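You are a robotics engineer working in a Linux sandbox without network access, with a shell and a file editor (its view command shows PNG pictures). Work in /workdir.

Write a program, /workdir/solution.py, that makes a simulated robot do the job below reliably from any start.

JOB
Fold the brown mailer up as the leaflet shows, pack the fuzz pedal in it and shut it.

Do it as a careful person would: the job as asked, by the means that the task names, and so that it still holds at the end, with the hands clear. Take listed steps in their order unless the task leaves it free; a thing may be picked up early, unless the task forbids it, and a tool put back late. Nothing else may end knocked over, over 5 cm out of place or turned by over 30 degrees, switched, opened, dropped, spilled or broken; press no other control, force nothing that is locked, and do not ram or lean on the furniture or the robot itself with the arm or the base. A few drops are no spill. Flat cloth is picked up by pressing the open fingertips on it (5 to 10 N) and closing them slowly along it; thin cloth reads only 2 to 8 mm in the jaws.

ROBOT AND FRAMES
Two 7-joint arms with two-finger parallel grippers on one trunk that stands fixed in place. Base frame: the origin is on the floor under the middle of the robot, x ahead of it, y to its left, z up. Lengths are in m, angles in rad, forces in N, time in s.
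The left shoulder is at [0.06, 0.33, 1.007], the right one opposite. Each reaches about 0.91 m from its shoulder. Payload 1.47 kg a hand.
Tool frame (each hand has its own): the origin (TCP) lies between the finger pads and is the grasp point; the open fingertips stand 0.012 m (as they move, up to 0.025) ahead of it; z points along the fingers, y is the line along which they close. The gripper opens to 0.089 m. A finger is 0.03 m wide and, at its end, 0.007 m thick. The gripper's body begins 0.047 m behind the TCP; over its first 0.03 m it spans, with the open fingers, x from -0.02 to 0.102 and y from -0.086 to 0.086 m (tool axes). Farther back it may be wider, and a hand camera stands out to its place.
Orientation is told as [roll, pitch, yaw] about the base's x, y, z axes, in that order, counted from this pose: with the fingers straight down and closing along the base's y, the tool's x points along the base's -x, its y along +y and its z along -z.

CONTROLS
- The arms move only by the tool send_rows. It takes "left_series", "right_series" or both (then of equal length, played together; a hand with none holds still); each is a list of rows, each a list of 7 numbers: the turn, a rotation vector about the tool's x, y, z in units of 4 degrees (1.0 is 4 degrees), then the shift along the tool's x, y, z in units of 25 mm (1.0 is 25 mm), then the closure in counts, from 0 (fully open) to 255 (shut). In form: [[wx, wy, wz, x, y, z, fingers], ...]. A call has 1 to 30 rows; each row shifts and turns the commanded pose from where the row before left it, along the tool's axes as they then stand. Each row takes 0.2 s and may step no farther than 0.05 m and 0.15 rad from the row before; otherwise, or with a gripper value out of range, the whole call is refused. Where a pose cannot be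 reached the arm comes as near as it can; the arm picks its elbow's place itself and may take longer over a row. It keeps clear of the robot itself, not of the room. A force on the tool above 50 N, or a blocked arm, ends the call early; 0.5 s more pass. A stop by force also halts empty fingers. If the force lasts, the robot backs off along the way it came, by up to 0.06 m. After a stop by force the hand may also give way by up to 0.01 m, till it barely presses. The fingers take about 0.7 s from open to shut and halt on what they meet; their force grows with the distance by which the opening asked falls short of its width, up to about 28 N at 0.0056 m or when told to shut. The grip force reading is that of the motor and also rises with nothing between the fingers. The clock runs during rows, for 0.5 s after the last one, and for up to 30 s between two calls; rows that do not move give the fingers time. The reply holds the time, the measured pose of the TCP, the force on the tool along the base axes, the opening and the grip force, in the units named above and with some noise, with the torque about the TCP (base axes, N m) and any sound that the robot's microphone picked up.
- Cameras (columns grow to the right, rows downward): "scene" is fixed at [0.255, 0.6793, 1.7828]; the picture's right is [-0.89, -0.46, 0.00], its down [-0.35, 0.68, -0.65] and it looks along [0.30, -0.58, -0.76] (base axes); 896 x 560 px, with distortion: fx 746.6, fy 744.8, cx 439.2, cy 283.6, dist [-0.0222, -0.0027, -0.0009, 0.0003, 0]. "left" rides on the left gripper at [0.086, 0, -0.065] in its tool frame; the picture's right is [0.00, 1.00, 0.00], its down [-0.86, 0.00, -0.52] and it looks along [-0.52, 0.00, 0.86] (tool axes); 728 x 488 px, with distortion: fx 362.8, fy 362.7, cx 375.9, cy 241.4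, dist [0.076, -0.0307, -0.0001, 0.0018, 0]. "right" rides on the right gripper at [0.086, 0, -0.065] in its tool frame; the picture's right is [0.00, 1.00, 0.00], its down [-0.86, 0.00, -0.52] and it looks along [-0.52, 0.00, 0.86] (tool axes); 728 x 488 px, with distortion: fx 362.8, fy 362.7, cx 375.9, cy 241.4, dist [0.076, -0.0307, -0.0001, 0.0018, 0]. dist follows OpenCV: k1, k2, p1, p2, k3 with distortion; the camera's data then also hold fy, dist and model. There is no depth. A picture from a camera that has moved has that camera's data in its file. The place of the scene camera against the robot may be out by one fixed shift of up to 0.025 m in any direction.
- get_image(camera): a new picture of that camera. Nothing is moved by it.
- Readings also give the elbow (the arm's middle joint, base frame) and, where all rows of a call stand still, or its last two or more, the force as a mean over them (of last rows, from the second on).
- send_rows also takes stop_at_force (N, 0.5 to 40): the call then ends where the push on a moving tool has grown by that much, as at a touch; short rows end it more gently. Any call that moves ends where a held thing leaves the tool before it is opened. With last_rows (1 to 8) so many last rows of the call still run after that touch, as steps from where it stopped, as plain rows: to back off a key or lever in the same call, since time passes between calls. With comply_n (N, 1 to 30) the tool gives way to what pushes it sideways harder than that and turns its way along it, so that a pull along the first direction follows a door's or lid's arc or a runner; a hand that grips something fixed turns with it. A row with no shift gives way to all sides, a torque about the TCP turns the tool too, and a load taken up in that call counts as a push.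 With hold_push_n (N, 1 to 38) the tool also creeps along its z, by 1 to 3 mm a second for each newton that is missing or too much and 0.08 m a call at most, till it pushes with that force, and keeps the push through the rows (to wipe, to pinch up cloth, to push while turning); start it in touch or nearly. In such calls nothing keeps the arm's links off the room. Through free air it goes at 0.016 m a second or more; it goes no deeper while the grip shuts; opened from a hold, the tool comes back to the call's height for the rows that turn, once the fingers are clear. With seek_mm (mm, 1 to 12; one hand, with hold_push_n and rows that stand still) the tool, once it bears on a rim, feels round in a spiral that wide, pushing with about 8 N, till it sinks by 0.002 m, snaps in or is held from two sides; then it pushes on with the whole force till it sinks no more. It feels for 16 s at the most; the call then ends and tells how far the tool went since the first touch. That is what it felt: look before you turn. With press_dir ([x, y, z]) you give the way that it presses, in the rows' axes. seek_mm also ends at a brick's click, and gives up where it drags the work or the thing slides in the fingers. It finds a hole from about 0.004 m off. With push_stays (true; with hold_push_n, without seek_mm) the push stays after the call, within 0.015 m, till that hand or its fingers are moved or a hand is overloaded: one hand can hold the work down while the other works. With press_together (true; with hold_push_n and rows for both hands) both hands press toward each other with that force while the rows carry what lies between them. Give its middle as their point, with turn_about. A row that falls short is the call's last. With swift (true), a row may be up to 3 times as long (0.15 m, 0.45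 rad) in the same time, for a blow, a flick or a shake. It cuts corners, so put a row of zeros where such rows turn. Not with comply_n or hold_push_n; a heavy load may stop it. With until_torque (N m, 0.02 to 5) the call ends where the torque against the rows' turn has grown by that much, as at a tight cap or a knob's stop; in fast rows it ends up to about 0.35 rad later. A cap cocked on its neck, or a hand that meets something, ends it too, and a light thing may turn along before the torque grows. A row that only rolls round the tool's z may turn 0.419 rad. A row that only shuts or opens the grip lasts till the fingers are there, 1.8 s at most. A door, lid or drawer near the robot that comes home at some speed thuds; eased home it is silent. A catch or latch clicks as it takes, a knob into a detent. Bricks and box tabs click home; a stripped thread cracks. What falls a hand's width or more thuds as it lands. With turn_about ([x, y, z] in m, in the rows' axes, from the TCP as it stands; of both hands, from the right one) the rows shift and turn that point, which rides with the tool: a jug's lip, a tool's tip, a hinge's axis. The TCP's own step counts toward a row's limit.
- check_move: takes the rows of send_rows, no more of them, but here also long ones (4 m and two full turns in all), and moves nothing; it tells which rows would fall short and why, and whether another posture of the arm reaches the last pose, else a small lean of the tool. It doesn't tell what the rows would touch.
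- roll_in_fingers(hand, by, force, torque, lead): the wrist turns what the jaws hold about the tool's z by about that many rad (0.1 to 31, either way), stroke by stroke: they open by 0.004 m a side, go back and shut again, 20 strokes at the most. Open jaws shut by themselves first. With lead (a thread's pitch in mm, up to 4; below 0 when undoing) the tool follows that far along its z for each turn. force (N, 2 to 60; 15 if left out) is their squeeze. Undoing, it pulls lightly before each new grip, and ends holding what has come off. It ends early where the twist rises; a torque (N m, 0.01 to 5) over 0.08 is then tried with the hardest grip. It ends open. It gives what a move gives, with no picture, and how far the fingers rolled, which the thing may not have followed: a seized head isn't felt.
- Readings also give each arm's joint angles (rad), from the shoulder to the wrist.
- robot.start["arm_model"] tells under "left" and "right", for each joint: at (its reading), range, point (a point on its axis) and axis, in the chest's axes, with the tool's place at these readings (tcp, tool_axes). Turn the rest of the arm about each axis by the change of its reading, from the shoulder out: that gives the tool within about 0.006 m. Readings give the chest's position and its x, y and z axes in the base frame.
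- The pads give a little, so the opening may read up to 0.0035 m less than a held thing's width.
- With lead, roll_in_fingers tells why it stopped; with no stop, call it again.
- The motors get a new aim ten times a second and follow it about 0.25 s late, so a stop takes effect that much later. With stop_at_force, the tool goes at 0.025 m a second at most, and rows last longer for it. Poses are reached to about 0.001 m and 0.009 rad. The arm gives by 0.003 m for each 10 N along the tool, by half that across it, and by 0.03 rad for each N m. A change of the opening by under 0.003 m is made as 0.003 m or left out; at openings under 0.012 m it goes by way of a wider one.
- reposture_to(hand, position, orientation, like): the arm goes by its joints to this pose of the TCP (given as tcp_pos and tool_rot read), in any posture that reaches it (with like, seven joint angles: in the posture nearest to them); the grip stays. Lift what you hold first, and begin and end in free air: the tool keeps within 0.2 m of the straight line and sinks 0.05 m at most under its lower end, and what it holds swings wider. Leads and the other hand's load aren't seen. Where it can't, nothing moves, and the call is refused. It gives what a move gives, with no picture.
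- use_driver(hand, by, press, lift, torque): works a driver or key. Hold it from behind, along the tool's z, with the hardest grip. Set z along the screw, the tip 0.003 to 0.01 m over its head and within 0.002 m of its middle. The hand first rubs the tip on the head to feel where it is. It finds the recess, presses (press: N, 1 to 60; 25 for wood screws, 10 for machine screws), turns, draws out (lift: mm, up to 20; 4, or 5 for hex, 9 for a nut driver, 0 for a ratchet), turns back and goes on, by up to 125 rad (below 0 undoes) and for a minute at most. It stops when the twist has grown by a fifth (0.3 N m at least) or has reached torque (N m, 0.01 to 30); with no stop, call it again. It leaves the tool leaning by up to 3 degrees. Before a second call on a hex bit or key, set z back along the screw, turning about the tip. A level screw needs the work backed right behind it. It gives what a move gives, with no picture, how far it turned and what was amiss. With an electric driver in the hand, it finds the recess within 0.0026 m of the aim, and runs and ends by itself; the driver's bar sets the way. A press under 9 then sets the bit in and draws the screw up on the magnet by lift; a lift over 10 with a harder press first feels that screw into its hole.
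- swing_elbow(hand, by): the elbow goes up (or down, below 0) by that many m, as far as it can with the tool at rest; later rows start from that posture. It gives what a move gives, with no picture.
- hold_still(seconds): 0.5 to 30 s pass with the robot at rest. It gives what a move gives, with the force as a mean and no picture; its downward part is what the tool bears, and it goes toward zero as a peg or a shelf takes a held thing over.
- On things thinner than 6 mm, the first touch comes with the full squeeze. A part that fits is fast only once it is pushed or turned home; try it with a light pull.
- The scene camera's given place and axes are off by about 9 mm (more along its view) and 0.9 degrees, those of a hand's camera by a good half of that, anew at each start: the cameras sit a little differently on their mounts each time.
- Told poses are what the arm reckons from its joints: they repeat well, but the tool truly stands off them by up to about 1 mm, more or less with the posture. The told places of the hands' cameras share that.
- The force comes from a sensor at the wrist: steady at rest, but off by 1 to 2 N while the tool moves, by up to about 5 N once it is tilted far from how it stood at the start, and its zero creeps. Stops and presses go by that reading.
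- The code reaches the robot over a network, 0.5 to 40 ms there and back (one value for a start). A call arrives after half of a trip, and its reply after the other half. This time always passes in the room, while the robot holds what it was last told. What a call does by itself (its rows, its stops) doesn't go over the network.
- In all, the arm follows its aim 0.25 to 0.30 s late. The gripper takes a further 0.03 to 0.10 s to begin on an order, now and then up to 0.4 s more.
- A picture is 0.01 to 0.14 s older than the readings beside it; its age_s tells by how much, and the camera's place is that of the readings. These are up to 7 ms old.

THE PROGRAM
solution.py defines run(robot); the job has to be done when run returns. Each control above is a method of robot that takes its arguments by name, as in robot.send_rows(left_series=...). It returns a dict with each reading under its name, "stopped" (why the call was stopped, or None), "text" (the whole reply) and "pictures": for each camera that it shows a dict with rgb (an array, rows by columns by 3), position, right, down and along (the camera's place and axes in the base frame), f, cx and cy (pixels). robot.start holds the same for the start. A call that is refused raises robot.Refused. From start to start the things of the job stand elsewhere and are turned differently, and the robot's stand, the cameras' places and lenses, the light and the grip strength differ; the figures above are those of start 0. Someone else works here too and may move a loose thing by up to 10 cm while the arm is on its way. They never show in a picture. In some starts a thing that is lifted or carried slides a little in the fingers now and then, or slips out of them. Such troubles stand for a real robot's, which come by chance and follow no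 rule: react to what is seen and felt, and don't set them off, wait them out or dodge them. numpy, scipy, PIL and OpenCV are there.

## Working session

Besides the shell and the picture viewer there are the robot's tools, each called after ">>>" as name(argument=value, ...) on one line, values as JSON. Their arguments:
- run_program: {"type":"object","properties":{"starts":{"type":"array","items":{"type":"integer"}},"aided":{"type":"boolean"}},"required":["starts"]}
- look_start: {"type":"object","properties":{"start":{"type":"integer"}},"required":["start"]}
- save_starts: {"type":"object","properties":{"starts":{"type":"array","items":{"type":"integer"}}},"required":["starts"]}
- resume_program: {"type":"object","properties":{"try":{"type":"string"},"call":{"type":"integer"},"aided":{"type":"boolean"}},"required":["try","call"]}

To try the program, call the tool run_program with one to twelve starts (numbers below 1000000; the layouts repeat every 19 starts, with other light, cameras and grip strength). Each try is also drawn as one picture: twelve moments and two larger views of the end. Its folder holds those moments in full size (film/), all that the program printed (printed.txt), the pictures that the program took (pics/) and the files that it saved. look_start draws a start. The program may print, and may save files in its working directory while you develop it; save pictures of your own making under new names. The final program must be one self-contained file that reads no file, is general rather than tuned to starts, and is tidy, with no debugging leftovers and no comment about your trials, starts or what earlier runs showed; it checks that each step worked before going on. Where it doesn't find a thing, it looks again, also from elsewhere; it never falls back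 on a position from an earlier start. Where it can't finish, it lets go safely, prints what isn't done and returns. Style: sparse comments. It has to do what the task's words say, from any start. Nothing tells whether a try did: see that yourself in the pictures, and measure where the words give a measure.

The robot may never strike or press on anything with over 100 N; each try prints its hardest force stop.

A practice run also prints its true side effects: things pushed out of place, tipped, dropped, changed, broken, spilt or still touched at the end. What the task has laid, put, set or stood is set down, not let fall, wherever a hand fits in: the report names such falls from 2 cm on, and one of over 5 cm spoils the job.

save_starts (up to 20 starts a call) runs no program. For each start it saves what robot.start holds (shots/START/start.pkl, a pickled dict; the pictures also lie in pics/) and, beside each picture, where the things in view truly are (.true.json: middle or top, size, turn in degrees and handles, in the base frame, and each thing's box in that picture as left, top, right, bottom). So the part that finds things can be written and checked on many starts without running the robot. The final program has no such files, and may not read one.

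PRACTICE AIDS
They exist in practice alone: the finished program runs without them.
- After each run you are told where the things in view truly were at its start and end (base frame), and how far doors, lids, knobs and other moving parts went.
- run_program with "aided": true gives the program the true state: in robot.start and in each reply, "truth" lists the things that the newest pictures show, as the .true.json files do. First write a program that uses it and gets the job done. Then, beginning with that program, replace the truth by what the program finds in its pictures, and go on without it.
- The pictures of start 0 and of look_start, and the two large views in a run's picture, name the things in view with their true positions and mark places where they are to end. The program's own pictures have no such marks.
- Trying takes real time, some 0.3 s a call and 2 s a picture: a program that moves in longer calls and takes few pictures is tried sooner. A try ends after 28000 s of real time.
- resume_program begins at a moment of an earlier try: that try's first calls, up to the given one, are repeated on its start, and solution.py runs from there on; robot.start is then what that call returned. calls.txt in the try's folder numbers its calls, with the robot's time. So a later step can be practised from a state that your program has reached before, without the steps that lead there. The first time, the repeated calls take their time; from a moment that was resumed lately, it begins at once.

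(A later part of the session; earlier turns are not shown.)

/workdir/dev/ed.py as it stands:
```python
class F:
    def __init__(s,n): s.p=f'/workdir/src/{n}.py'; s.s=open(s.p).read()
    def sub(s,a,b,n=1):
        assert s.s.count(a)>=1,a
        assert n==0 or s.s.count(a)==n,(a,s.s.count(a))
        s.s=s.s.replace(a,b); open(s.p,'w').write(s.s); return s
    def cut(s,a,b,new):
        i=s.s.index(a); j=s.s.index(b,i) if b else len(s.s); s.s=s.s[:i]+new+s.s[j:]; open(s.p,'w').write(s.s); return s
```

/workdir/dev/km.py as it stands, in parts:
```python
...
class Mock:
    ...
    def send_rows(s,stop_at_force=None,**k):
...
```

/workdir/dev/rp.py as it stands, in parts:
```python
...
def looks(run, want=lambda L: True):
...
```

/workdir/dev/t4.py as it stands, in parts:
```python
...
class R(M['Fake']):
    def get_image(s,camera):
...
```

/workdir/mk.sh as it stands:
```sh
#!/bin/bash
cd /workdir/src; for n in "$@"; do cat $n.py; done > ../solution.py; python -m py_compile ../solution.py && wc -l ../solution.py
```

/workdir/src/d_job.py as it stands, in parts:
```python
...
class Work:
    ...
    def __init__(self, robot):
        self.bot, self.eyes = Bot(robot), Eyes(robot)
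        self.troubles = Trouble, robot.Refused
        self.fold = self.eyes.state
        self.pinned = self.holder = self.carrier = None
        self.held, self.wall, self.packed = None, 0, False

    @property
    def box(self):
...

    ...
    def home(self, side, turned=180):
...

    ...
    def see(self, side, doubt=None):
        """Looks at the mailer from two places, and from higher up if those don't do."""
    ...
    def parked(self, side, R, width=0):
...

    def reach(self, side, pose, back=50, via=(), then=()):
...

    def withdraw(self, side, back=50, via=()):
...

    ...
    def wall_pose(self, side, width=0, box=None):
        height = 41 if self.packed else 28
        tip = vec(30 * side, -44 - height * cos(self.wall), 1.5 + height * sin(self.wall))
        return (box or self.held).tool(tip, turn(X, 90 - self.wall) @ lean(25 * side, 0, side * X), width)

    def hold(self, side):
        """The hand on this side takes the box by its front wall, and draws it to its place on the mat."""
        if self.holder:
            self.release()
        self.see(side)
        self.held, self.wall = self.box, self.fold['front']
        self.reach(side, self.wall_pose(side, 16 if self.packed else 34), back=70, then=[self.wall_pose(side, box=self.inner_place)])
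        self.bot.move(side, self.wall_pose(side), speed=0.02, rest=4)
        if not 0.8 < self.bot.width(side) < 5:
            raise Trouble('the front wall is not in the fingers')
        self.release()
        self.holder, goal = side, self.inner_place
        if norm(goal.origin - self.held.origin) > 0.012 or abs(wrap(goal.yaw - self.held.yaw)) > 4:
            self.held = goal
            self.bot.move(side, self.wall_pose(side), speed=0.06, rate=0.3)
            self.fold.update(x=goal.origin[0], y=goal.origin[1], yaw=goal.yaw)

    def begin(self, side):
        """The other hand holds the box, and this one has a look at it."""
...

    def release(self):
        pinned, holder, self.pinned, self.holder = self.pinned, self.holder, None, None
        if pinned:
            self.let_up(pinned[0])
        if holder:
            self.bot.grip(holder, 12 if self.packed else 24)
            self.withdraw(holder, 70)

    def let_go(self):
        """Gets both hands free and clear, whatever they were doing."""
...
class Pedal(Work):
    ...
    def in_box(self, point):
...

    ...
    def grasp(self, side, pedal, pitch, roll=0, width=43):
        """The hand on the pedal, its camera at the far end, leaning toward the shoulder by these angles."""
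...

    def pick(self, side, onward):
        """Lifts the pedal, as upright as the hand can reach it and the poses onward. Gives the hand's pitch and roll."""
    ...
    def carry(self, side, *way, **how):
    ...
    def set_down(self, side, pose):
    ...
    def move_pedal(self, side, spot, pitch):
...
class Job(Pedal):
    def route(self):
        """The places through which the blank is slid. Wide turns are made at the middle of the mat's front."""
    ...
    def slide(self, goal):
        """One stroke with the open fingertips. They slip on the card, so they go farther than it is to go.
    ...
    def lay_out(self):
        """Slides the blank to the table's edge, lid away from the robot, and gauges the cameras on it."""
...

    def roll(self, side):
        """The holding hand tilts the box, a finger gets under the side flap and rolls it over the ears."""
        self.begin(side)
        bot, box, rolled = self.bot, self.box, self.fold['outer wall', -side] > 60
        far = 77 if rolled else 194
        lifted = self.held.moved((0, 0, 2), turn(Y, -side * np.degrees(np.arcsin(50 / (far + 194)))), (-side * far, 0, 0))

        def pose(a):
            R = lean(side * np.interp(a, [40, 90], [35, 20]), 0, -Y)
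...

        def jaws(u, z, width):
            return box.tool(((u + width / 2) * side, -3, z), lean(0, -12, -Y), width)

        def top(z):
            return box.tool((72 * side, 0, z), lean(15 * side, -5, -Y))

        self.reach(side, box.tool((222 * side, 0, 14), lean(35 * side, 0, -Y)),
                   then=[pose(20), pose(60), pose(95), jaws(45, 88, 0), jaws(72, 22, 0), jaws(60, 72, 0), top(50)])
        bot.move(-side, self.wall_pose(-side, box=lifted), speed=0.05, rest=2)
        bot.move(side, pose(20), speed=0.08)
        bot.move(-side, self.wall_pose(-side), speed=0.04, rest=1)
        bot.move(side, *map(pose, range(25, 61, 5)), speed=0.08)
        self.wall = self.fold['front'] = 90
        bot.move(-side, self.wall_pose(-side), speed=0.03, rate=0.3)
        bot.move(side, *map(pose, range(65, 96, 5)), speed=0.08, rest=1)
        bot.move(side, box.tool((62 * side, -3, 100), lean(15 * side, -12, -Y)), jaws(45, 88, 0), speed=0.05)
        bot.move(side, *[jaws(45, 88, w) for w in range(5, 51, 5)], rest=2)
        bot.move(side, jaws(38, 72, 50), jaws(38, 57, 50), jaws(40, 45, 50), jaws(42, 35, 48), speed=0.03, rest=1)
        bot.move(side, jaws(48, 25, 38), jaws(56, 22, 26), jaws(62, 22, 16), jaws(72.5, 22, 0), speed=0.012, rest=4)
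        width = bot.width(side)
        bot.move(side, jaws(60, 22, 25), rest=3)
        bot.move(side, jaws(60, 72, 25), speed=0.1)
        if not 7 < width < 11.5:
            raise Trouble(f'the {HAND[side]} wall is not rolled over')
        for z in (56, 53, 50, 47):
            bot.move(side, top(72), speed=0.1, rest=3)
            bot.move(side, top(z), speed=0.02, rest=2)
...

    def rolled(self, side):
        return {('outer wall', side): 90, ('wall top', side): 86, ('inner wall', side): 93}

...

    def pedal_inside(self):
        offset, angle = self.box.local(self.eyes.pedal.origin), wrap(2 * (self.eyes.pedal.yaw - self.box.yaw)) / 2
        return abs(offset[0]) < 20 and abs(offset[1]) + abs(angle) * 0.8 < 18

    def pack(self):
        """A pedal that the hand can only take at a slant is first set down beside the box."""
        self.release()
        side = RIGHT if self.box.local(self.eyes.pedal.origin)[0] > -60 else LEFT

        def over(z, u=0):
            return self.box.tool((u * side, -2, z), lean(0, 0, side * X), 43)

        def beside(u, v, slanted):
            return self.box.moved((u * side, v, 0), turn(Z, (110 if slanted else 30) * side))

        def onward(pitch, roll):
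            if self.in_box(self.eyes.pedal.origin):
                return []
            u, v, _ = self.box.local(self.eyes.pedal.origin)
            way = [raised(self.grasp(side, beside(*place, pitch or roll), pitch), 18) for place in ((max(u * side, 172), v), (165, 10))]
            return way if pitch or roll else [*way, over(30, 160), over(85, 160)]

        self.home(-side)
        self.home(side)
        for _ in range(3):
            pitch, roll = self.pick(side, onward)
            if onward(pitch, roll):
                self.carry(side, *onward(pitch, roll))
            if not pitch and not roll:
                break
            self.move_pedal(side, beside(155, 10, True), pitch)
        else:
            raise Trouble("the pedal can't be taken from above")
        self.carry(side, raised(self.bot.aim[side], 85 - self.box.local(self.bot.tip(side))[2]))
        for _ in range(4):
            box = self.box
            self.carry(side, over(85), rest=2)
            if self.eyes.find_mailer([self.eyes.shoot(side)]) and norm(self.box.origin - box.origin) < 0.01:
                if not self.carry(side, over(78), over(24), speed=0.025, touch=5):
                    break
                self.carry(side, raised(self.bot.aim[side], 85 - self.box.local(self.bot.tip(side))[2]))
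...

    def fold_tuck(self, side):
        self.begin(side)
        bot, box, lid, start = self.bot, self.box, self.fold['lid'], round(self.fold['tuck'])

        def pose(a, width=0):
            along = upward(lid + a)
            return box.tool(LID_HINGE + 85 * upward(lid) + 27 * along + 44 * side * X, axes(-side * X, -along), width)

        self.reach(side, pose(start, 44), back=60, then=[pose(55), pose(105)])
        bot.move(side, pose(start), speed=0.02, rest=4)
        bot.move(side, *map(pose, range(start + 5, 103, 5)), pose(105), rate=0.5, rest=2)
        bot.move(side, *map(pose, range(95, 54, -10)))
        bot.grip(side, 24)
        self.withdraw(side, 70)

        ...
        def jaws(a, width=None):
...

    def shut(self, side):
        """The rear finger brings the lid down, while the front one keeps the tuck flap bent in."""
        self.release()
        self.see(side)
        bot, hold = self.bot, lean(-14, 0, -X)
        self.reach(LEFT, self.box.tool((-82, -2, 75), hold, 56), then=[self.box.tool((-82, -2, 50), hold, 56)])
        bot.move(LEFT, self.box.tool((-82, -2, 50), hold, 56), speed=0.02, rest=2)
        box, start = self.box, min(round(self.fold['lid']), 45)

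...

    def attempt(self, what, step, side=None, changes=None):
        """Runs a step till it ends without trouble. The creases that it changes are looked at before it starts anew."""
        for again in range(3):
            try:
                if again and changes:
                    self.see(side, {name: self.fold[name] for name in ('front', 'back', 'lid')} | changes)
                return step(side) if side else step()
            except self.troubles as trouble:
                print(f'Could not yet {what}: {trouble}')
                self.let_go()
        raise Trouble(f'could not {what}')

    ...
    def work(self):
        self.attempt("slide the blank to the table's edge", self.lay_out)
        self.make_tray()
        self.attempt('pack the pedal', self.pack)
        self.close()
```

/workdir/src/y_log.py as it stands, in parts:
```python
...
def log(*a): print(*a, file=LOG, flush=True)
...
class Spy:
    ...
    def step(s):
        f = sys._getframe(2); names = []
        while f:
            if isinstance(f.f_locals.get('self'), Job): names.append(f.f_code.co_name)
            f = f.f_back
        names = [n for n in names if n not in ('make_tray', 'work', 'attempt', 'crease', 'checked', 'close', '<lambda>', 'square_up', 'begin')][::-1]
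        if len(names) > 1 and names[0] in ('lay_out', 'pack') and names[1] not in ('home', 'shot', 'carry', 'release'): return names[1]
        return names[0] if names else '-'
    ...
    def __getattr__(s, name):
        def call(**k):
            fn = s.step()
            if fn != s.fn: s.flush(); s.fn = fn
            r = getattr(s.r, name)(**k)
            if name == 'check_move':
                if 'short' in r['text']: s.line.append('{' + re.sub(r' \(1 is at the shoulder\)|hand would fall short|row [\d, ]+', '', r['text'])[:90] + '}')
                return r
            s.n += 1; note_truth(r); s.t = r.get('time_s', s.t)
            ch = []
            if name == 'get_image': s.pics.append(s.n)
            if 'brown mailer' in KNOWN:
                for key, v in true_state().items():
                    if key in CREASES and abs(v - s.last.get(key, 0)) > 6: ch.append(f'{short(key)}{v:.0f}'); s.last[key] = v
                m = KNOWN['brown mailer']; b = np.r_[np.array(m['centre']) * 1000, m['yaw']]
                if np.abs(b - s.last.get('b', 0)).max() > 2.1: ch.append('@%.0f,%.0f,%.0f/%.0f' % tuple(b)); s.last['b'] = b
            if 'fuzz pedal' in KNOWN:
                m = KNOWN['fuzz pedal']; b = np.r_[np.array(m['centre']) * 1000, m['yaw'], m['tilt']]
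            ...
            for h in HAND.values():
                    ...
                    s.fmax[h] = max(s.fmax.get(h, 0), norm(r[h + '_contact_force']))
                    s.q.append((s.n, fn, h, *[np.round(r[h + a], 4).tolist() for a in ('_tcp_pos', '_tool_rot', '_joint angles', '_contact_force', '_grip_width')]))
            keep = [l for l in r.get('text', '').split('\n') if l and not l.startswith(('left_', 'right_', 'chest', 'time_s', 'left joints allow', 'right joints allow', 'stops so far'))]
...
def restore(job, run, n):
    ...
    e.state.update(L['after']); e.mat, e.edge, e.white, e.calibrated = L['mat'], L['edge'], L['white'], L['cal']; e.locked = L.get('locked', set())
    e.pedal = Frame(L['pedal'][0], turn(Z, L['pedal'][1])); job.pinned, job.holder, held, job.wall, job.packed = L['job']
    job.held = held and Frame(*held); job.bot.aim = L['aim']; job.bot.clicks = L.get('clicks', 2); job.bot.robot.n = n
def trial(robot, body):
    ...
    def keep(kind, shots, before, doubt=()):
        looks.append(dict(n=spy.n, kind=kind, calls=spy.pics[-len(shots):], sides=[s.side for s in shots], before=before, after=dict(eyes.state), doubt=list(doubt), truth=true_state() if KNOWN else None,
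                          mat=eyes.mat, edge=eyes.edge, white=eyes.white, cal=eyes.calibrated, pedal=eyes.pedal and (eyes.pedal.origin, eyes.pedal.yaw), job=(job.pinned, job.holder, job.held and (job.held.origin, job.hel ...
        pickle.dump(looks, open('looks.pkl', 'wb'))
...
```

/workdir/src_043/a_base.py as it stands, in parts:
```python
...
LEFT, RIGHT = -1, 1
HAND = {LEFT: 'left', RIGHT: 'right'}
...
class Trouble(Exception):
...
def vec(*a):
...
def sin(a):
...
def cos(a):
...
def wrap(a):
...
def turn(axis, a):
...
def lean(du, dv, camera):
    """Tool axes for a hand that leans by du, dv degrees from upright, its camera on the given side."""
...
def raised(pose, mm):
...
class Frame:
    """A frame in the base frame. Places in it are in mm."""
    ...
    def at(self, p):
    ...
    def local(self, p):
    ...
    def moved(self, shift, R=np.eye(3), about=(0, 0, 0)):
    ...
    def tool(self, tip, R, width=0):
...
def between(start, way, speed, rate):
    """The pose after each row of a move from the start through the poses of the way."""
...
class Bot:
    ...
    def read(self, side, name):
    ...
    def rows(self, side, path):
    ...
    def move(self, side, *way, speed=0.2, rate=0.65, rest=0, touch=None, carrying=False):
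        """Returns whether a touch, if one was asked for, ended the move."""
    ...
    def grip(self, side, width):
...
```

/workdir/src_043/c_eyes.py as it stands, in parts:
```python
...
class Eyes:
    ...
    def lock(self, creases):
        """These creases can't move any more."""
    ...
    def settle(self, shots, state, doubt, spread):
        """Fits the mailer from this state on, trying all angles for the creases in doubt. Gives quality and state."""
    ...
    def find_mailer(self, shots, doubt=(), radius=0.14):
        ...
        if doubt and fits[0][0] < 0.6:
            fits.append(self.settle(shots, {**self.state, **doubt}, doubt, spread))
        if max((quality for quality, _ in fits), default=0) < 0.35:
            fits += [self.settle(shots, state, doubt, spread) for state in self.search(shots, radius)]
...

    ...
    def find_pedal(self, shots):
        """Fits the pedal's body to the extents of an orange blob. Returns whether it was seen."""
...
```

View /workdir/dbg/r2.png

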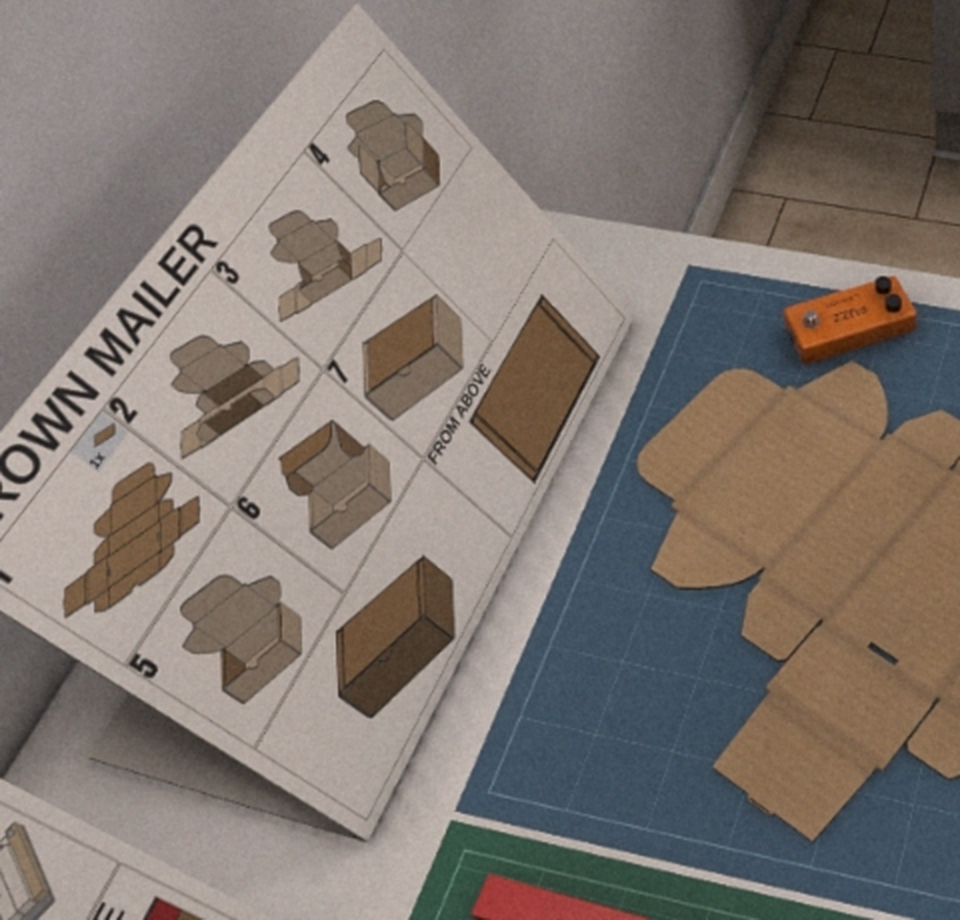

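```bash
cd /workdir; python - <<'E'
import re,glob
for d in sorted(glob.glob('runs/04[03]_start*')):
    out=[]
    for l in open(d+'/log.txt'):
        step=l.split(':')[0].split()[-1]
        ps=re.findall(r'P(-?\d+),(-?\d+),(\d+)/(-?\d+)',l)
        bs=re.findall(r'@(-?\d+),(-?\d+),(\d+)/(-?\d+)',l)
        if step in('survey','clear_way','pick','slide','lay_out','see','shut','let_go') :
            s=' '.join('P%s,%s,%s/%s'%p for p in ps)
            if step in ('survey','lay_out','see','shut','pick','clear_way'): s+=' '+' '.join('@%s,%s/%s'%(b[0],b[1],b[3]) for b in bs)
            if s.strip(): out.append(step[:2]+':'+s.strip())
    print(d[5:],' '.join(out)[:330])
E
```

```text
040_start0 su:P633,-200,745/-163 @492,-23/-104 pi:P633,-202,760/-163 le:P454,3,748/88
040_start11 su:P588,-91,745/-22 @478,186/147 cl:P590,-87,745/-21 P590,-86,760/-21 P684,-106,760/0 P685,-107,745/0 pi:P684,-107,760/1 le:P457,-124,746/-89 pi:P456,-124,760/-89 le:P457,-120,746/91 pi:P456,-120,761/91 le:P440,40,748/-95
040_start13 su:P597,-142,747/108 @488,-15/-78 cl:P597,-142,762/107 P672,-154,762/-150 P673,-154,747/-150
040_start15 su:P790,-40,745/100 @522,-43/32 pi:P790,-41,760/100 le:P794,-115,749/-36 P794,-114,745/-36 pi:P795,-114,761/-36 le:P793,-122,746/-52
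040_start17 su:P686,-204,748/-141 @537,-110/-98 cl:P685,-203,763/-142 P662,157,764/-150 P662,157,746/-150 pi:P723,127,745/-150 P730,125,745/-150 pi:P728,127,760/-149
040_start2 su:P624,-170,745/11 @529,31/141
040_start4 su:P676,-148,745/35 @563,50/-114 cl:P675,-147,760/35 P762,-153,762/0 P761,-153,757/0 P762,-153,746/0 pi:P762,-152,761/0 pi:P507,-140,761/-58 sh:P517,21,748/-81 @513,20/-84 sh:P545,27,748/-73 @540,25/-77 @537,24/-79 sh:@540,25/-78 sh:P544,22,748/-76 P548,21,748/-73 @539,21/-80 @543,19/-77
040_start8 su:P771,2,745/-41 @532,79/-10 cl:P771,3,759/-41 P762,-2,757/29 P762,-3,753/29 P762,-2,748/29 P762,-1,745/29
043_start1 su:P682,21,745/100 @459,183/-73 cl:P681,21,760/98 P688,-59,760/30 P689,-59,746/30 pi:P688,-60,760/30
043_start10 su:P707,-193,748/-35 @493,-113/-102 cl:P707,-192,763/-35 P787,-198,763/60 P787,-199,746/60 pi:P788,-200,761/59 pi:P510,-146,760/20
043_start12 su:P773,-9,745/-16 @567,166/149 pi:P774,-8,761/-16 pi:P456,-16,761/18
043_start13 su:P597,-142,747/108 @488,-15/-78 cl:P598,-142,761/108 P674,-153,762/-150 P675,-152,747/-150 pi:P674,-151,760/-150
043_start14 su:P582,-154,745/-1 @483,50/-23 cl:P582,-152,760/-1 P685,-162,761/-60 P685,-162,746/-60 pi:P684,-162,761/-59 se:P429,20,748/-89
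043_start16 su:P596,67,745/15 @513,227/-97 cl:P596,69,761/15 P692,-6,760/30 P693,-6,746/30 pi:P692,-7,760/30 pi:P457,-15,761/21 le:P445,-19,746/-89 pi:P445,-20,760/-90 le:P445,-20,746/91 pi:P444,-21,760/91 le:P445,-20,746/-89
043_start18 su:P656,-48,745/100 @528,82/-70 cl:P656,-48,760/100 P726,-54,761/30 P727,-54,746/30
043_start2 su:P624,-170,745/11 @529,31/141 pi:P623,-170,760/11
043_start4 su:P676,-148,745/35 @563,50/-114 cl:P675,-148,760/35 P749,-154,761/0 P749,-154,757/0 P748,-154,746/0 pi:P748,-153,761/0 pi:P510,-134,760/21
043_start7 su:P644,-131,745/76 @583,98/-55 cl:P644,-131,760/76 P714,-154,761/0 P714,-154,757/0 P714,-154,746/0 pi:P714,-155,760/0
043_start8 su:P771,2,745/-41 @532,79/-10 cl:P769,3,759/-41 P775,-8,757/29 P776,-7,748/29 P776,-7,745/29 pi:P776,-7,761/28 pi:P508,-20,761/21
043_start9 su:P769,-68,745/-4 @574,36/-61 pi:P768,-66,761/-3 pi:P755,-76,760/8 pi:P507,-62,761/19
```

```bash
cd /workdir; python - <<'E'
exec(open('dev/ed.py').read())
F('c_eyes').sub("""            fits.append(self.settle(shots, {**self.state, **doubt}, doubt, spread))
""","""            quality, state = self.settle(shots, {**self.state, **doubt}, doubt, spread)
            fits.append((quality - 0.06, state))
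""")
f=F('d_job')
f.sub("        self.held, self.wall, self.packed = None, 0, False\n","        self.held, self.wall = None, 0\n")
f.sub("""        height = 41 if self.packed else 28
        tip = vec(30 * side, -44 - height * cos(self.wall), 1.5 + height * sin(self.wall))""","""        tip = vec(30 * side, -44 - 28 * cos(self.wall), 1.5 + 28 * sin(self.wall))""")
f.sub("self.wall_pose(side, 16 if self.packed else 34)","self.wall_pose(side, 34)")
f.sub("self.bot.grip(holder, 12 if self.packed else 24)","self.bot.grip(holder, 24)")
f.sub("""        def top(z):
            return box.tool((72 * side, 0, z), lean(15 * side, -5, -Y))

        self.reach(side, box.tool((222""","""        if self.fold['outer wall', side] > 25:
            raise Trouble(f'the {HAND[side]} wall has sprung back half rolled')
        self.reach(side, box.tool((222""")
f.sub("jaws(72, 22, 0), jaws(60, 72, 0), top(50)])","jaws(72, 10, 0), jaws(60, 72, 0), self.on_wall(side, 50)])")
s=open('src/d_job.py').read()
a=s.index("        bot.move(side, jaws(48, 25, 38), jaws(56, 22, 26)"); b=s.index("    def rolled(self, side):")
s=s[:a]+'''        bot.move(side, jaws(48, 24, 38), jaws(56, 17, 26), speed=0.012)
        for z in (14, 10, 10):
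            bot.move(side, jaws(62, z, 16), jaws(72.5, z, 0), speed=0.012, rest=4)
            width = bot.width(side)
            bot.move(side, jaws(59, z, 25), rest=3)
            if width < 11.5:
                break
        bot.move(side, jaws(60, 72, 25), speed=0.1)
        if not 7 < width < 11.5:
            raise Trouble(f'the {HAND[side]} wall is not rolled over')
        for z in (56, 53, 50, 47):
            bot.move(side, self.on_wall(side, 72), speed=0.1, rest=3)
            bot.move(side, self.on_wall(side, z), speed=0.02, rest=2)
            if bot.clicks > rolled:
                self.withdraw(side, 40)
                self.eyes.lock({**self.rolled(side), 'front': 90})
                return self.see(side)
        raise Trouble("the wall's tab has not clicked into its slot")

    def on_wall(self, side, z):
        return self.box.tool((72 * side, 0, z), lean(15 * side, -5, -Y))

    def seat(self, side):
        """Presses a rolled wall fully home. That has to wait till the back wall's ears are under its top."""
        self.begin(side)
        self.reach(side, self.on_wall(side, 90), back=0, then=[self.on_wall(side, 50)])
        self.bot.move(side, self.on_wall(side, 64), speed=0.1)
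        self.bot.move(side, self.on_wall(side, 51), speed=0.02, rest=2)
        self.withdraw(side, 60)

'''+s[b:]
a=s.index("    def pedal_inside(self):"); b=s.index("    def fold_tuck(self, side):")
pack='''    def pedal_inside(self):
        offset, angle = self.box.local(self.eyes.pedal.origin), wrap(2 * (self.eyes.pedal.yaw - self.box.yaw)) / 2
        return abs(offset[0]) < 12 and abs(offset[1]) + abs(angle) * 0.8 < 16

    def pack(self, _):
        """A pedal that the hand can only take at a slant is first set down beside the box."""
        self.release()
        side = RIGHT if self.box.local(self.eyes.pedal.origin)[0] > -60 else LEFT

        def over(z, u=0, v=-2):
            return self.box.tool((u * side, v, z), lean(0, 0, side * X), 43)

        def way_in():
            return [over(28, 160, -14), over(85, 160, -14), over(85, 0, -14), over(85)]

        def beside(u, v, slanted):
            return self.box.moved((u * side, v, 0), turn(Z, (110 if slanted else 30) * side))

        def to_box(pitch, roll):
            pedal, slanted = self.eyes.pedal, pitch or roll
            u, v, _ = self.box.local(pedal.origin)
            if self.in_box(pedal.origin):
                places = [(pedal, 76), (Frame(self.box.at((165 * side, -14, 0)), pedal.R), 76)]
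            else:
                places = [(beside(max(u * side, 172), v, slanted), 18), (beside(165, 10, slanted), 18)]
            return [raised(self.grasp(side, place, pitch), height) for place, height in places] + way_in() * (not slanted)

        self.home(-side)
        self.home(side)
        for _ in range(3):
            pitch, roll = self.pick(side, to_box)
            self.carry(side, *to_box(pitch, roll)[:3])
            if not pitch and not roll:
                break
            self.move_pedal(side, beside(155, 10, True), pitch)
        else:
            raise Trouble("the pedal can't be taken from above")
        self.see(-side)
        self.carry(side, *way_in(), rest=2)
        if self.carry(side, over(24), speed=0.025, touch=5):
            self.carry(side, *way_in()[::-1])
            raise Trouble("the pedal won't go into the box")
        self.set_down(side, over(12))
        self.bot.move(side, self.parked(side, *self.bot.aim[side][1:]))
        if not self.eyes.find_pedal(self.see(side)) or not self.pedal_inside():
            raise Trouble("the pedal doesn't lie in the middle of the box")

'''
s=s[:a]+s[b:]
s=s.replace("    def shut(self, side):",pack+"    def shut(self, side):")
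a=s.index("    def attempt(self")
s=s[:a]+'''    def attempt(self, what, step, side, changes=()):
        """Runs a step till it ends without trouble. The creases that it changes are looked at before it starts anew."""
        for again in range(3):
            try:
                if again and self.eyes.calibrated:
                    self.see(side, {name: self.fold[name] for name in ('front', 'back', 'lid')} | dict(changes))
                return step(side)
            except self.troubles as trouble:
                print(f'Could not yet {what}: {trouble}')
                self.let_go()
        raise Trouble(f'could not {what}')

    def crease(self, what, step, side, expected, slack):
        """Runs a folding step till the pictures show its creases at their expected angles, less the slack."""
        def done():
            return all((self.fold[name] - angle) * np.sign(angle) > -slack for name, angle in expected.items())

        def checked(side):
            for _ in range(2):
                if not done():
                    before = {name: self.fold[name] for name in expected}
                    step(side)
                    self.fold.update(expected)
                    self.see(side, before)
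            if not done():
                raise Trouble("the crease doesn't hold")

        self.attempt(what, checked, side, expected)

    def fold_up(self):
        self.crease('raise the lid', self.crease_back, RIGHT, {'back': 37}, 15)
        self.crease('fold up the front wall', self.fold_front, RIGHT, {'front': 74}, 12)
        near = LEFT if self.box.origin[1] > -0.02 else RIGHT
        self.crease('fold up the back wall', self.fold_back, near, {'back': 69}, 11)
        for side in (-near, near):
            ears = {('front ear', side): 76, ('back ear', side): 76}
            self.crease(f'fold in the {HAND[side]} ears', self.fold_ears, side, ears, 18)
        for side in (near, -near):
            self.attempt(f'roll over the {HAND[side]} wall', self.roll, side, self.rolled(side))
        self.crease('square the back wall', self.square_back, -near, {'back': 90}, 7)
        self.eyes.lock({'back': 89.5})
        self.crease('bend back the lid', self.open_lid, -near, {'lid': -43}, 8)
        for side in (-near, near):
            self.attempt(f'press the {HAND[side]} wall home', self.seat, side)
            if side == near:
                self.crease('fold the tuck flap', self.fold_tuck, side, {'tuck': 53}, 13)
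            self.crease(f'fold the {HAND[side]} wing of the lid', self.fold_wing, side, {('wing', side): 95}, 10)

    def work(self):
        self.attempt("slide the blank to the table's edge", lambda _: self.lay_out(), LEFT)
        self.fold_up()
        self.attempt('pack the pedal', self.pack, LEFT)
        self.crease('shut the lid', self.shut, RIGHT, {'lid': 91, 'tuck': 90}, 6)
'''
open('src/d_job.py','w').write(s)
F('y_log').sub("job.pinned, job.holder, held, job.wall, job.packed = L['job']","job.pinned, job.holder, held, job.wall = L['job'][:4]").sub(", job.wall, job.packed), aim",", job.wall), aim").sub("'make_tray', 'work'","'fold_up', 'work'").sub("'_contact_force', '_grip_width')]","'_contact_force', '_grip_width', '_grip_force')]")
E
grep -n "packed\|make_tray\|\.close()" -r src dev/km.py dev/t4.py | grep -v x_aid; cat dev/kall.sh; cat > dev/cn.py <<'E'
import sys,pickle
run=sys.argv[1]; n=0; m={}
for l in open(f'/workdir/runs/{run}/calls.txt'):
    p=l.split()
    if p and p[-1]!='check_move': n+=1; m[n]=p[0]
print(' '.join(f"{l['n']}->{m[l['n']]}" for l in pickle.load(open(f'/workdir/runs/{run}/looks.pkl','rb'))))
E
python dev/cn.py 043_start18; python dev/cn.py 043_start12 | cut -c1-60
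```

```text
src/z1.py:4:    j.see(); j.square_up(); j.make_tray()
cd /workdir; python dev/km.py 0 1 2 3 4 5 6 7 8 9 > /tmp/k1.txt 2>&1 &  python dev/km.py 10 11 12 13 14 15 16 17 18 > /tmp/k2.txt 2>&1; wait; cat /tmp/k1.txt /tmp/k2.txt | uniq
8->8 27->29 37->41 45->51 64->76 75->90 97->116 111->133 124->149 136->164 141->171 157->190 176->213 195->236 203->246 214->260 235->285 254->308 283->340 289->348 297->359 326->391 332->399 341->411
6->6 16->18 25->29 40->45 51->58 60->69 68->79 86->103 97->1
```

```bash
cd /workdir; python - <<'E'
exec(open('dev/ed.py').read())
f=F('d_job')
f.sub("""    def attempt(self, what, step, side, changes=()):""","""    def attempt(self, what, step, side=None, changes=()):""")
f.sub("self.see(side, {name: self.fold[name] for name in ('front', 'back', 'lid')} | dict(changes))\n                return step(side)","self.see(side or LEFT, {name: self.fold[name] for name in ('front', 'back', 'lid')} | dict(changes))\n                return step(side) if side else step()")
f.sub("lambda _: self.lay_out(), LEFT)","self.lay_out)").sub("self.pack, LEFT)","self.pack)").sub("def pack(self, _):","def pack(self):")
f.sub("""        if self.fold['outer wall', side] > 25:
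            raise Trouble(f'the {HAND[side]} wall has sprung back half rolled')
""","")
f.sub("    def roll(self, side):","    def roll_over(self, side):")
f.sub("""                self.withdraw(side, 40)
                self.eyes.lock({**self.rolled(side), 'front': 90})
                return self.see(side)
        raise Trouble("the wall's tab has not clicked into its slot")
""","""                return self.withdraw(side, 40)
        raise Trouble("the wall's tab has not clicked into its slot")

    def roll(self, side):
        if self.fold['outer wall', side] < 25:
            self.roll_over(side)
        elif self.fold['outer wall', side] < 80:
            raise Trouble(f'the {HAND[side]} wall has sprung back half rolled')
        self.eyes.lock({**self.rolled(side), 'front': 90})
        self.see(side)
""")
F('y_log').sub("('lay_out', 'pack') and","('lay_out', 'pack', 'roll') and")
E
cat > src/z9.py <<'E'
def body(j):
    restore(j, '043_start18', 254)
    j.roll(LEFT)
def run(robot): trial(robot, body)
E
./mk.sh a_base b_see c_eyes d_job y_log z9; sed -n 1,200p dev/km.py | head -70
```

```text
1461 ../solution.py
"""kinematic mock: python dev/km.py LAYOUT..."""
import sys,time,pickle,numpy as np
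G={}; exec(''.join(open(f'/workdir/src/{n}.py').read() for n in ('a_base','b_see','c_eyes','d_job')),G); globals().update(G)
LAY=pickle.load(open('/workdir/dev/layouts.pkl','rb'))
def stack():
    f=sys._getframe(1); names=[]
    while f: names.append(f.f_code.co_name); f=f.f_back
    return names
STEPS=('slide','clear_way','lay_out','crease_back','fold_front','fold_back','hold','fold_ears','roll','square_back','open_lid','pack','fold_tuck','fold_wing','shut')
def step():
    n=stack(); return ('see ' if 'see' in n or 'overlook' in n else '')+next((s for s in n if s in STEPS),'-')
def seg(a,b,c,d):
    t=np.linspace(0,1,8)[:,None]; return np.linalg.norm((a+t*(b-a))[:,None]-(c+t*(d-c))[None],axis=2).min()
class Mock:
    class Refused(Exception): pass
    def __init__(s,k):
        st=pickle.load(open(f'/workdir/shots/{k}/start.pkl','rb')); s.st={k:st[k] for k in('arm_model','chest position')}
        s.arm={h:Arm(st['arm_model'][h],np.array(st['chest position'])) for h in HAND.values()}; s.q={h:np.array(st[h+'_joint angles']) for h in s.arm}
        s.cmd={h:s.arm[h].forward(s.q[h])[:2] for h in s.arm}; s.w={h:0.0889 for h in s.arm}; s.t=0; s.room={}; s.rep={}; s.near={}; s.start=s.reply()
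    def reply(s,stopped=None,text=''):
        r=dict(s.st,stopped=stopped,text=text,time_s=s.t)
        for h in s.arm: r.update({h+'_tcp_pos':s.cmd[h][0],h+'_tool_rot':Rotation.from_matrix(s.cmd[h][1]@DOWN).as_euler('xyz'),h+'_grip_width':s.w[h],h+'_joint angles':s.q[h],h+'_contact_force':np.zeros(3)})
        return r
    def poses(s,h,rows):
        p,R=s.cmd[h]
        for r in np.array(rows): p=p+R@r[3:6]*0.025; R=R@spin(np.radians(4*r[:3])); yield p,R,r[6]
    def check_move(s,**k): return {'text':''}
    def send_rows(s,stop_at_force=None,**k):
        (h,rows),=k.items(); h=h[:-7]; n=stack(); key=step()+'/'+h[0]; a=s.arm[h]
        for i,(p,R,g) in enumerate(list(s.poses(h,rows))):
            s.t+=0.2; s.cmd[h]=p,R; s.q[h],el=a.follow(s.q[h],(p,R),12); room=-1 if el is None else min(*(s.q[h]-a.range[:,0]),*(a.range[:,1]-s.q[h]))
            if room<s.room.get(key,(0.3,))[0]: s.room[key]=(room,s.q[h].round(1))
            s.w[h]=0.0889*(1-g/255) if g<254 else 0.043 if 'pick' in n or 'carry' in n else 0.0094 if n[2]=='roll' else 0.003
            if stop_at_force==4 and (p+R[:,2]*0.0123)[2]<0.733: return s.reply(f'in row {i+1} as much as was asked')
            if i%3==0:
                L=[]
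                for o in s.arm:
                    pp,RR,P,_=s.arm[o].forward(s.q[o]); L.append([(P[3],P[5]),(P[5],pp-0.11*RR[:,2])])
                d=min(seg(*x,*y) for x in L[0] for y in L[1])
                if d<0.15: s.near[key]=min(d,s.near.get(key,1))
        s.t+=0.5
        return s.reply(text='click' if n[2]=='roll' and 0.78<(p+R[:,2]*0.0244)[2]<0.79 and g>254 and h==s.job_side() and len(rows)<9 and R[2,2]<-0.95 else '')
    def job_side(s): return HAND[-s.job.holder]
    def reposture_to(s,hand,position,orientation,like):
        R=Rotation.from_euler('xyz',orientation).as_matrix()@DOWN; s.cmd[hand]=np.array(position),R; s.q[hand],room=s.arm[hand].follow(like,s.cmd[hand],40); s.t+=3
        if 'approach' in stack(): s.rep[step()+'/'+hand[0]]=s.rep.get(step()+'/'+hand[0],0)+1
        return s.reply()
for k in map(int,sys.argv[1:]):
    edge,ym,m,yaw,p,py=LAY[k]; r=Mock(k); j=r.job=Job(r); e=j.eyes; t=time.time()
    e.state.update(x=m[0],y=m[1],yaw=yaw); e.edge=edge; e.mat=[[edge+0.024,ym-0.226],[edge+0.424,ym+0.226]]; e.pedal=Frame((*p,0.73),turn(Z,py))
    e.shoot=lambda s:1; e.find_mailer=e.find_mat=lambda *a,**k:True; e.calibrate=lambda s:setattr(e,'calibrated',True)
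    def fp(shots):
        if 'pack' in stack() and 'pick' not in stack() and 'move_pedal' not in stack(): e.pedal=j.box
        return True
    e.find_pedal=fp; slide=j.slide
    def sl(goal):
        ov=j.overlook
        def o(side):
            b=j.box; part=min(1,150/(norm(b.local(goal.origin))+1),66/(abs(wrap(goal.yaw-b.yaw))+0.1)); b=b.toward(goal,part); e.state.update(x=b.origin[0],y=b.origin[1],yaw=b.yaw,z=0.73); ov(side)
        j.overlook=o
        try: slide(goal)
        finally: del j.overlook
    j.slide=sl; mp=j.move_pedal
    def mp2(side,spot,pitch): print('   pedal',HAND[side][0],e.pedal.origin[:2].round(3),round(e.pedal.yaw),'->',spot.origin[:2].round(3),round(spot.yaw),'pitch',pitch,'spare',round(j.room()(spot))) if 'pack' not in stack() else print('   restage',pitch); mp(side,spot,pitch)
    j.move_pedal=mp2
    try: j.work(); end='ok'
    except Trouble as x: end=str(x)
    print(f'== {k} {end} t{r.t:.0f} cpu{time.time()-t:.0f} rep',sum(r.rep.values()))
    print('   room',' '.join(f'{a}={b[0]:.2f}{str(b[1].tolist()).replace(chr(32),str()) if b[0]<0.1 else ""}' for a,b in r.room.items() if b[0]<0.2),'| near',' '.join(f'{a}={b:.2f}' for a,b in r.near.items()),flush=True)
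```

>>> resume_program(try="043_start18", call=308, aided=true)

```text
start 18: the program ran to its end; ended at 527 s after 27 calls; force stops 0; side effects: pedal mailer front is still touched; picture: runs/044_start18/film.png
truly, at the start (base frame, m): brown mailer middle [0.528, 0.082, 0.731], turned -70.0 degrees; fuzz pedal middle [0.656, -0.048, 0.745], turned 100.0 degrees; brown mailer inside top [0.532, 0.083, 0.733], turned -70.0 degrees; brown mailer left inner wall middle [0.471, 0.236, 0.731], turned to -0.0 degrees (shut 90.0, open 0.0); brown mailer left wall top middle [0.481, 0.208, 0.731], turned to -0.0 degrees (shut 90.0, open 0.0); brown mailer left outer wall middle [0.492, 0.179, 0.731], turned to -0.0 degrees (shut 90.0, open 0.0); brown mailer right inner wall middle [0.585, -0.072, 0.731], turned to -0.0 degrees (shut 90.0, open 0.0); brown mailer left front ear middle [0.431, 0.143, 0.731], turned to -0.0 degrees (shut 90.0, open 0.0); brown mailer left back ear middle [0.562, 0.192, 0.731], turned to 0.0 degrees (shut 90.0, open 0.0); brown mailer right wall top middle [0.574, -0.044, 0.731], turned to -0.0 degrees (shut 90.0, open 0.0); brown mailer right outer wall middle [0.564, -0.015, 0.731], turned to -0.0 degrees (shut 90.0, open 0.0); brown mailer left lid wing middle [0.631, 0.21, 0.731], turned to 0.0 degrees (shut 90.0, open 0.0); black piano key middle [0.447, 0.436, 0.744], turned -88.0 degrees; brown mailer right front ear middle [0.494, -0.028, 0.731], turned to -0.0 degrees (shut 90.0, open 0.0); brown mailer front wall middle [0.461, 0.057, 0.731], turned to 0.0 degrees (shut 90.0, open 0.0); brown mailer back wall middle [0.595, 0.107, 0.731], turned to -0.0 degrees (shut 90.0, open 0.0)
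truly, at the end (base frame, m): brown mailer middle [0.443, 0.092, 0.732], turned -90.0 degrees; fuzz pedal middle [0.727, -0.054, 0.745], turned 30.0 degrees; brown mailer inside top [0.447, 0.092, 0.733], turned -90.0 degrees; brown mailer front wall middle [0.399, 0.092, 0.759], turned to 90.3 degrees (shut 90.0, open 0.0); brown mailer right front ear middle [0.417, 0.017, 0.757], turned to 83.8 degrees (shut 90.0, open 0.0); brown mailer right outer wall middle [0.442, -0.012, 0.732], turned to 0.8 degrees (shut 90.0, open 0.0); brown mailer right back ear middle [0.484, 0.015, 0.763], turned to 77.1 degrees (shut 90.0, open 0.0); brown mailer back wall middle [0.501, 0.091, 0.755], turned to 59.9 degrees (shut 90.0, open 0.0); brown mailer right wall top middle [0.442, -0.043, 0.732], turned to 1.2 degrees (shut 90.0, open 0.0); brown mailer left inner wall middle [0.443, 0.161, 0.761], turned to 97.8 degrees (shut 90.0, open 0.0); brown mailer left wall top middle [0.443, 0.164, 0.787], turned to 81.4 degrees (shut 90.0, open 0.0); brown mailer left outer wall middle [0.443, 0.168, 0.759], turned to 89.5 degrees (shut 90.0, open 0.0); brown mailer right inner wall middle [0.442, -0.073, 0.734], turned to 1.1 degrees (shut 90.0, open 0.0); brown mailer left back ear middle [0.484, 0.164, 0.763], turned to 89.1 degrees (shut 90.0, open 0.0); brown mailer lid middle [0.534, 0.091, 0.817], turned to 2.9 degrees (shut 90.0, open 0.0); brown mailer right lid wing middle [0.533, 0.007, 0.817], turned to 0.1 degrees (shut 90.0, open 0.0)
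truly, parts that move: brown mailer left inner wall turns from 90 (shut) to 0 (open) degrees: -0 at the start, -0 to 111.3 on the way, 97.8 at the end; brown mailer left wall top turns from 90 (shut) to 0 (open) degrees: -0 at the start, -0 to 98.8 on the way, 81.4 at the end; brown mailer left outer wall turns from 90 (shut) to 0 (open) degrees: -0 at the start, -0 to 90.4 on the way, 89.5 at the end; brown mailer right inner wall turns from 90 (shut) to 0 (open) degrees: -0 at the start, -0 to 1.2 on the way, 1.1 at the end; brown mailer left front ear turns from 90 (shut) to 0 (open) degrees: -0 at the start, -4.6 to 154.1 on the way, 89.3 at the end; brown mailer left back ear turns from 90 (shut) to 0 (open) degrees: 0 at the start, -2.7 to 142.9 on the way, 89.1 at the end; brown mailer right wall top turns from 90 (shut) to 0 (open) degrees: -0 at the start, -0 to 1.4 on the way, 1.2 at the end; brown mailer right outer wall turns from 90 (shut) to 0 (open) degrees: -0 at the start, -0.1 to 3.5 on the way, 0.8 at the end
[278] END ok 526.6
```

```bash
cd /workdir; cat runs/044_start18/log.txt; python - <<'E'
import json
for r in json.load(open('/workdir/runs/044_start18/q.json')):
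    if 264<=r[0]<=273: print(r[0],r[2][0],r[3],r[-3:])
E
python - <<'E'
exec(open('dev/ed.py').read())
s=open('dev/km.py').read()
s=s.replace("0.0094 if n[2]=='roll' else","0.0094 if n[2]=='roll_over' else").replace("text='click' if n[2]=='roll' and","text='click' if n[2]=='roll_over' and").replace("'square_back',","'square_back','seat',")
open('dev/km.py','w').write(s)
E
bash dev/kall.sh | grep -v 'pedal [lr]\|restage' | cut -c1-200
```

```text
255-273 t522 roll_over: [255]F71,B60,lF84,lB78,rF84,rB77,@442,92,732/-90,P727,-54,745/30/0 [257]F63,@442,90,752/-91 [259]F71,lO14,lT8,lI7,@443,92,732/-90 [260]lO55 [261]F90 [262]lB90,lO90 [263]lT44 [265]lT99,lI28 [266]lI58 [267]lT69,lI111 [268]lT78,lI101 [271]<heard: click> | F l13 r6
274-278 t527 see: (q0.35 -3,-3/0.4) !!END ok 526.6 | F l1
264 l [0.4312, 0.1579, 0.8398] [[-0.1, -0.1, 1.6], 0.0496, 0.1]
265 l [0.4313, 0.1539, 0.7879] [[0.0, -0.9, 2.2], 0.0474, 0.6]
266 l [0.4307, 0.1564, 0.7722] [[0.4, -0.7, 1.9], 0.0259, 1.5]
267 l [0.4314, 0.1624, 0.771] [[-0.9, 5.6, 11.4], 0.0096, 19.0]
268 l [0.4299, 0.1591, 0.7676] [[-0.1, -0.4, 0.3], 0.0253, 0.0]
269 l [0.431, 0.1604, 0.8265] [[0.3, -0.2, 0.2], 0.0253, 0.1]
270 l [0.4371, 0.1663, 0.8249] [[-0.1, -0.3, 0.4], 0.0, 21.5]
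271 l [0.4371, 0.1649, 0.8119] [[0.1, -2.9, 6.2], 0.0, 22.1]
272 l [0.4328, 0.1758, 0.8481] [[0.1, -0.4, 0.3], 0.0, 21.7]
273 l [0.4474, 0.2874, 0.9248] [[0.0, -0.5, 0.0], 0.0, 22.1]
== 0 ok t756 cpu7 rep 23
   room fold_front/r=0.20 see -/r=0.18 | near roll/l=0.15
== 1 ok t808 cpu8 rep 23
   room crease_back/r=0.05[-0.8,-0.6,2.1,2.5,-0.1,0.2,3.0] | near roll/r=0.15
== 2 ok t823 cpu8 rep 23
   room  | near 
== 3 ok t758 cpu8 rep 23
   room  | near 
== 4 ok t786 cpu8 rep 21
   room crease_back/r=0.05[-0.9,-0.5,2.1,2.6,-0.2,0.1,3.0] | near 
== 5 ok t782 cpu7 rep 23
   room  | near 
== 6 ok t752 cpu7 rep 24
   room  | near 
== 7 ok t771 cpu8 rep 21
   room crease_back/r=0.19 | near 
== 8 ok t862 cpu8 rep 25
   room fold_ears/l=0.12 roll/l=0.14 | near 
== 9 ok t791 cpu8 rep 27
   room crease_back/r=0.13 see -/r=0.06[-0.3,0.8,1.4,1.4,2.4,-1.6,-0.5] fold_front/r=0.13 fold_ears/l=0.17 | near 
== 10 ok t794 cpu7 rep 19
   room crease_back/r=0.14 see -/r=0.10 | near 
== 11 ok t834 cpu8 rep 24
   room  | near 
== 12 ok t848 cpu8 rep 23
   room fold_ears/l=0.15 roll/l=0.16 | near 
== 13 ok t791 cpu8 rep 23
   room  | near 
== 14 ok t836 cpu8 rep 25
   room  | near 
== 15 ok t844 cpu8 rep 23
   room crease_back/r=0.05[-0.9,-0.5,2.1,2.6,-0.2,0.1,3.0] | near 
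== 16 ok t822 cpu8 rep 23
   room fold_ears/l=0.15 roll/l=0.16 | near 
== 17 ok t789 cpu8 rep 23
   room fold_front/r=0.20 see -/r=0.18 | near roll/l=0.15
== 18 ok t823 cpu8 rep 22
   room crease_back/r=0.05[-0.8,-0.6,2.1,2.5,-0.1,0.2,3.0] | near roll/r=0.15
```

```bash
cd /workdir; cat > src/z9.py <<'E'
def body(j):
    restore(j, '043_start12', 25)
    bot = j.bot; move = bot.move
    def piecewise(side, *way, **k):
        if k.get('speed') != 0.08: return move(side, *way, **k)
        path = between(bot.aim[side], way, 0.08, 0.65)
        log('rows', len(path))
        for a, b in ((0, 12), (12, 15), (15, 17), (17, 19), (19, 22), (22, 30)):
            if not path[a:b]: break
            r = bot.robot.send_rows(**bot.rows(side, path[a:b])); bot.state = r; bot.aim[side] = path[a:b][-1]
            log(b, np.round(r['left_tcp_pos'], 4), np.round(path[a:b][-1][0], 4), r['left_contact_force'], r['left_torque'], r['left_grip_width'], r['left_grip_force'], r['left_joint angles'], r['stopped'])
            if b in (15, 19): bot.robot.get_image(camera='left')
            if r['stopped']: raise Trouble('x')
    bot.move = piecewise
    j.slide(j.route()[0])
def run(robot): trial(robot, body)
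E
./mk.sh a_base b_see c_eyes d_job y_log z9
```

```text
1473 ../solution.py
```

>>> resume_program(try="043_start12", call=29, aided=true)

```text
start 12: the program ran to its end; ended at 68 s after 18 calls; force stops 0; side effects: none; picture: runs/045_start12/film.png
truly, at the start (base frame, m): brown mailer middle [0.567, 0.166, 0.732], turned 149.0 degrees; fuzz pedal middle [0.773, -0.009, 0.745], turned -16.0 degrees; brown mailer inside top [0.565, 0.163, 0.733], turned 149.0 degrees; brown mailer tuck flap middle [0.46, -0.012, 0.732], turned to 0.0 degrees (shut 90.0, open 0.0); brown mailer left lid wing middle [0.566, 0.002, 0.732], turned to -0.0 degrees (shut 90.0, open 0.0); brown mailer lid middle [0.494, 0.045, 0.732], turned to -0.0 degrees (shut 90.0, open 0.0); brown mailer right inner wall middle [0.426, 0.251, 0.732], turned to 0.0 degrees (shut 90.0, open 0.0); brown mailer right lid wing middle [0.422, 0.088, 0.732], turned to -0.0 degrees (shut 90.0, open 0.0); brown mailer left back ear middle [0.609, 0.059, 0.732], turned to 0.0 degrees (shut 90.0, open 0.0); brown mailer right wall top middle [0.452, 0.235, 0.732], turned to -0.0 degrees (shut 90.0, open 0.0); brown mailer back wall middle [0.53, 0.105, 0.732], turned to -0.1 degrees (shut 90.0, open 0.0); brown mailer right outer wall middle [0.478, 0.219, 0.732], turned to -0.0 degrees (shut 90.0, open 0.0); brown mailer right back ear middle [0.453, 0.153, 0.732], turned to -0.0 degrees (shut 90.0, open 0.0); brown mailer right front ear middle [0.525, 0.273, 0.732], turned to -0.0 degrees (shut 90.0, open 0.0); black piano key middle [0.447, 0.486, 0.744], turned -88.0 degrees; brown mailer left outer wall middle [0.656, 0.113, 0.732], turned to -0.0 degrees (shut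 90.0, open 0.0)
truly, at the end (base frame, m): brown mailer middle [0.462, 0.243, 0.731], turned -144.0 degrees; fuzz pedal middle [0.773, -0.009, 0.745], turned -16.0 degrees; brown mailer inside top [0.465, 0.24, 0.733], turned -144.0 degrees; brown mailer left back ear middle [0.577, 0.241, 0.732], turned to 1.2 degrees (shut 90.0, open 0.0); brown mailer left outer wall middle [0.546, 0.305, 0.732], turned to 0.1 degrees (shut 90.0, open 0.0); brown mailer left wall top middle [0.571, 0.323, 0.732], turned to -0.0 degrees (shut 90.0, open 0.0); brown mailer back wall middle [0.505, 0.186, 0.731], turned to -0.0 degrees (shut 90.0, open 0.0); brown mailer left inner wall middle [0.595, 0.341, 0.732], turned to -0.0 degrees (shut 90.0, open 0.0); brown mailer left front ear middle [0.494, 0.354, 0.732], turned to 0.7 degrees (shut 90.0, open 0.0); brown mailer left lid wing middle [0.614, 0.18, 0.732], turned to 0.6 degrees (shut 90.0, open 0.0); brown mailer front wall middle [0.42, 0.3, 0.732], turned to 0.4 degrees (shut 90.0, open 0.0); brown mailer lid middle [0.546, 0.129, 0.732], turned to 0.0 degrees (shut 90.0, open 0.0); brown mailer right back ear middle [0.431, 0.133, 0.732], turned to 1.1 degrees (shut 90.0, open 0.0); brown mailer right outer wall middle [0.379, 0.182, 0.732], turned to 0.2 degrees (shut 90.0, open 0.0); brown mailer right front ear middle [0.348, 0.245, 0.732], turned to 0.0 degrees (shut 90.0, open 0.0); brown mailer right lid wing middle [0.479, 0.08, 0.732], turned to 0.6 degrees (shut 90.0, open 0.0)
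truly, parts that move: brown mailer tuck flap turns from 90 (shut) to 0 (open) degrees: 0 at the start, 0 to 0 on the way, -0 at the end; brown mailer left lid wing turns from 90 (shut) to 0 (open) degrees: -0 at the start, -0 to 0.6 on the way, 0.6 at the end; brown mailer lid turns from 90 (shut) to 0 (open) degrees: -0 at the start, -0 to 0.1 on the way, 0 at the end; brown mailer right inner wall turns from 90 (shut) to 0 (open) degrees: 0 at the start, 0 to 0 on the way, 0 at the end; brown mailer right lid wing turns from 90 (shut) to 0 (open) degrees: -0 at the start, -0 to 0.6 on the way, 0.6 at the end; brown mailer left back ear turns from 90 (shut) to 0 (open) degrees: 0 at the start, 0 to 1.2 on the way, 1.2 at the end; brown mailer right wall top turns from 90 (shut) to 0 (open) degrees: -0 at the start, -0 to -0 on the way, -0 at the end; brown mailer back wall turns from 90 (shut) to 0 (open) degrees: -0.1 at the start, -0.1 to -0 on the way, -0 at the end
[41] END ok 67.5
```

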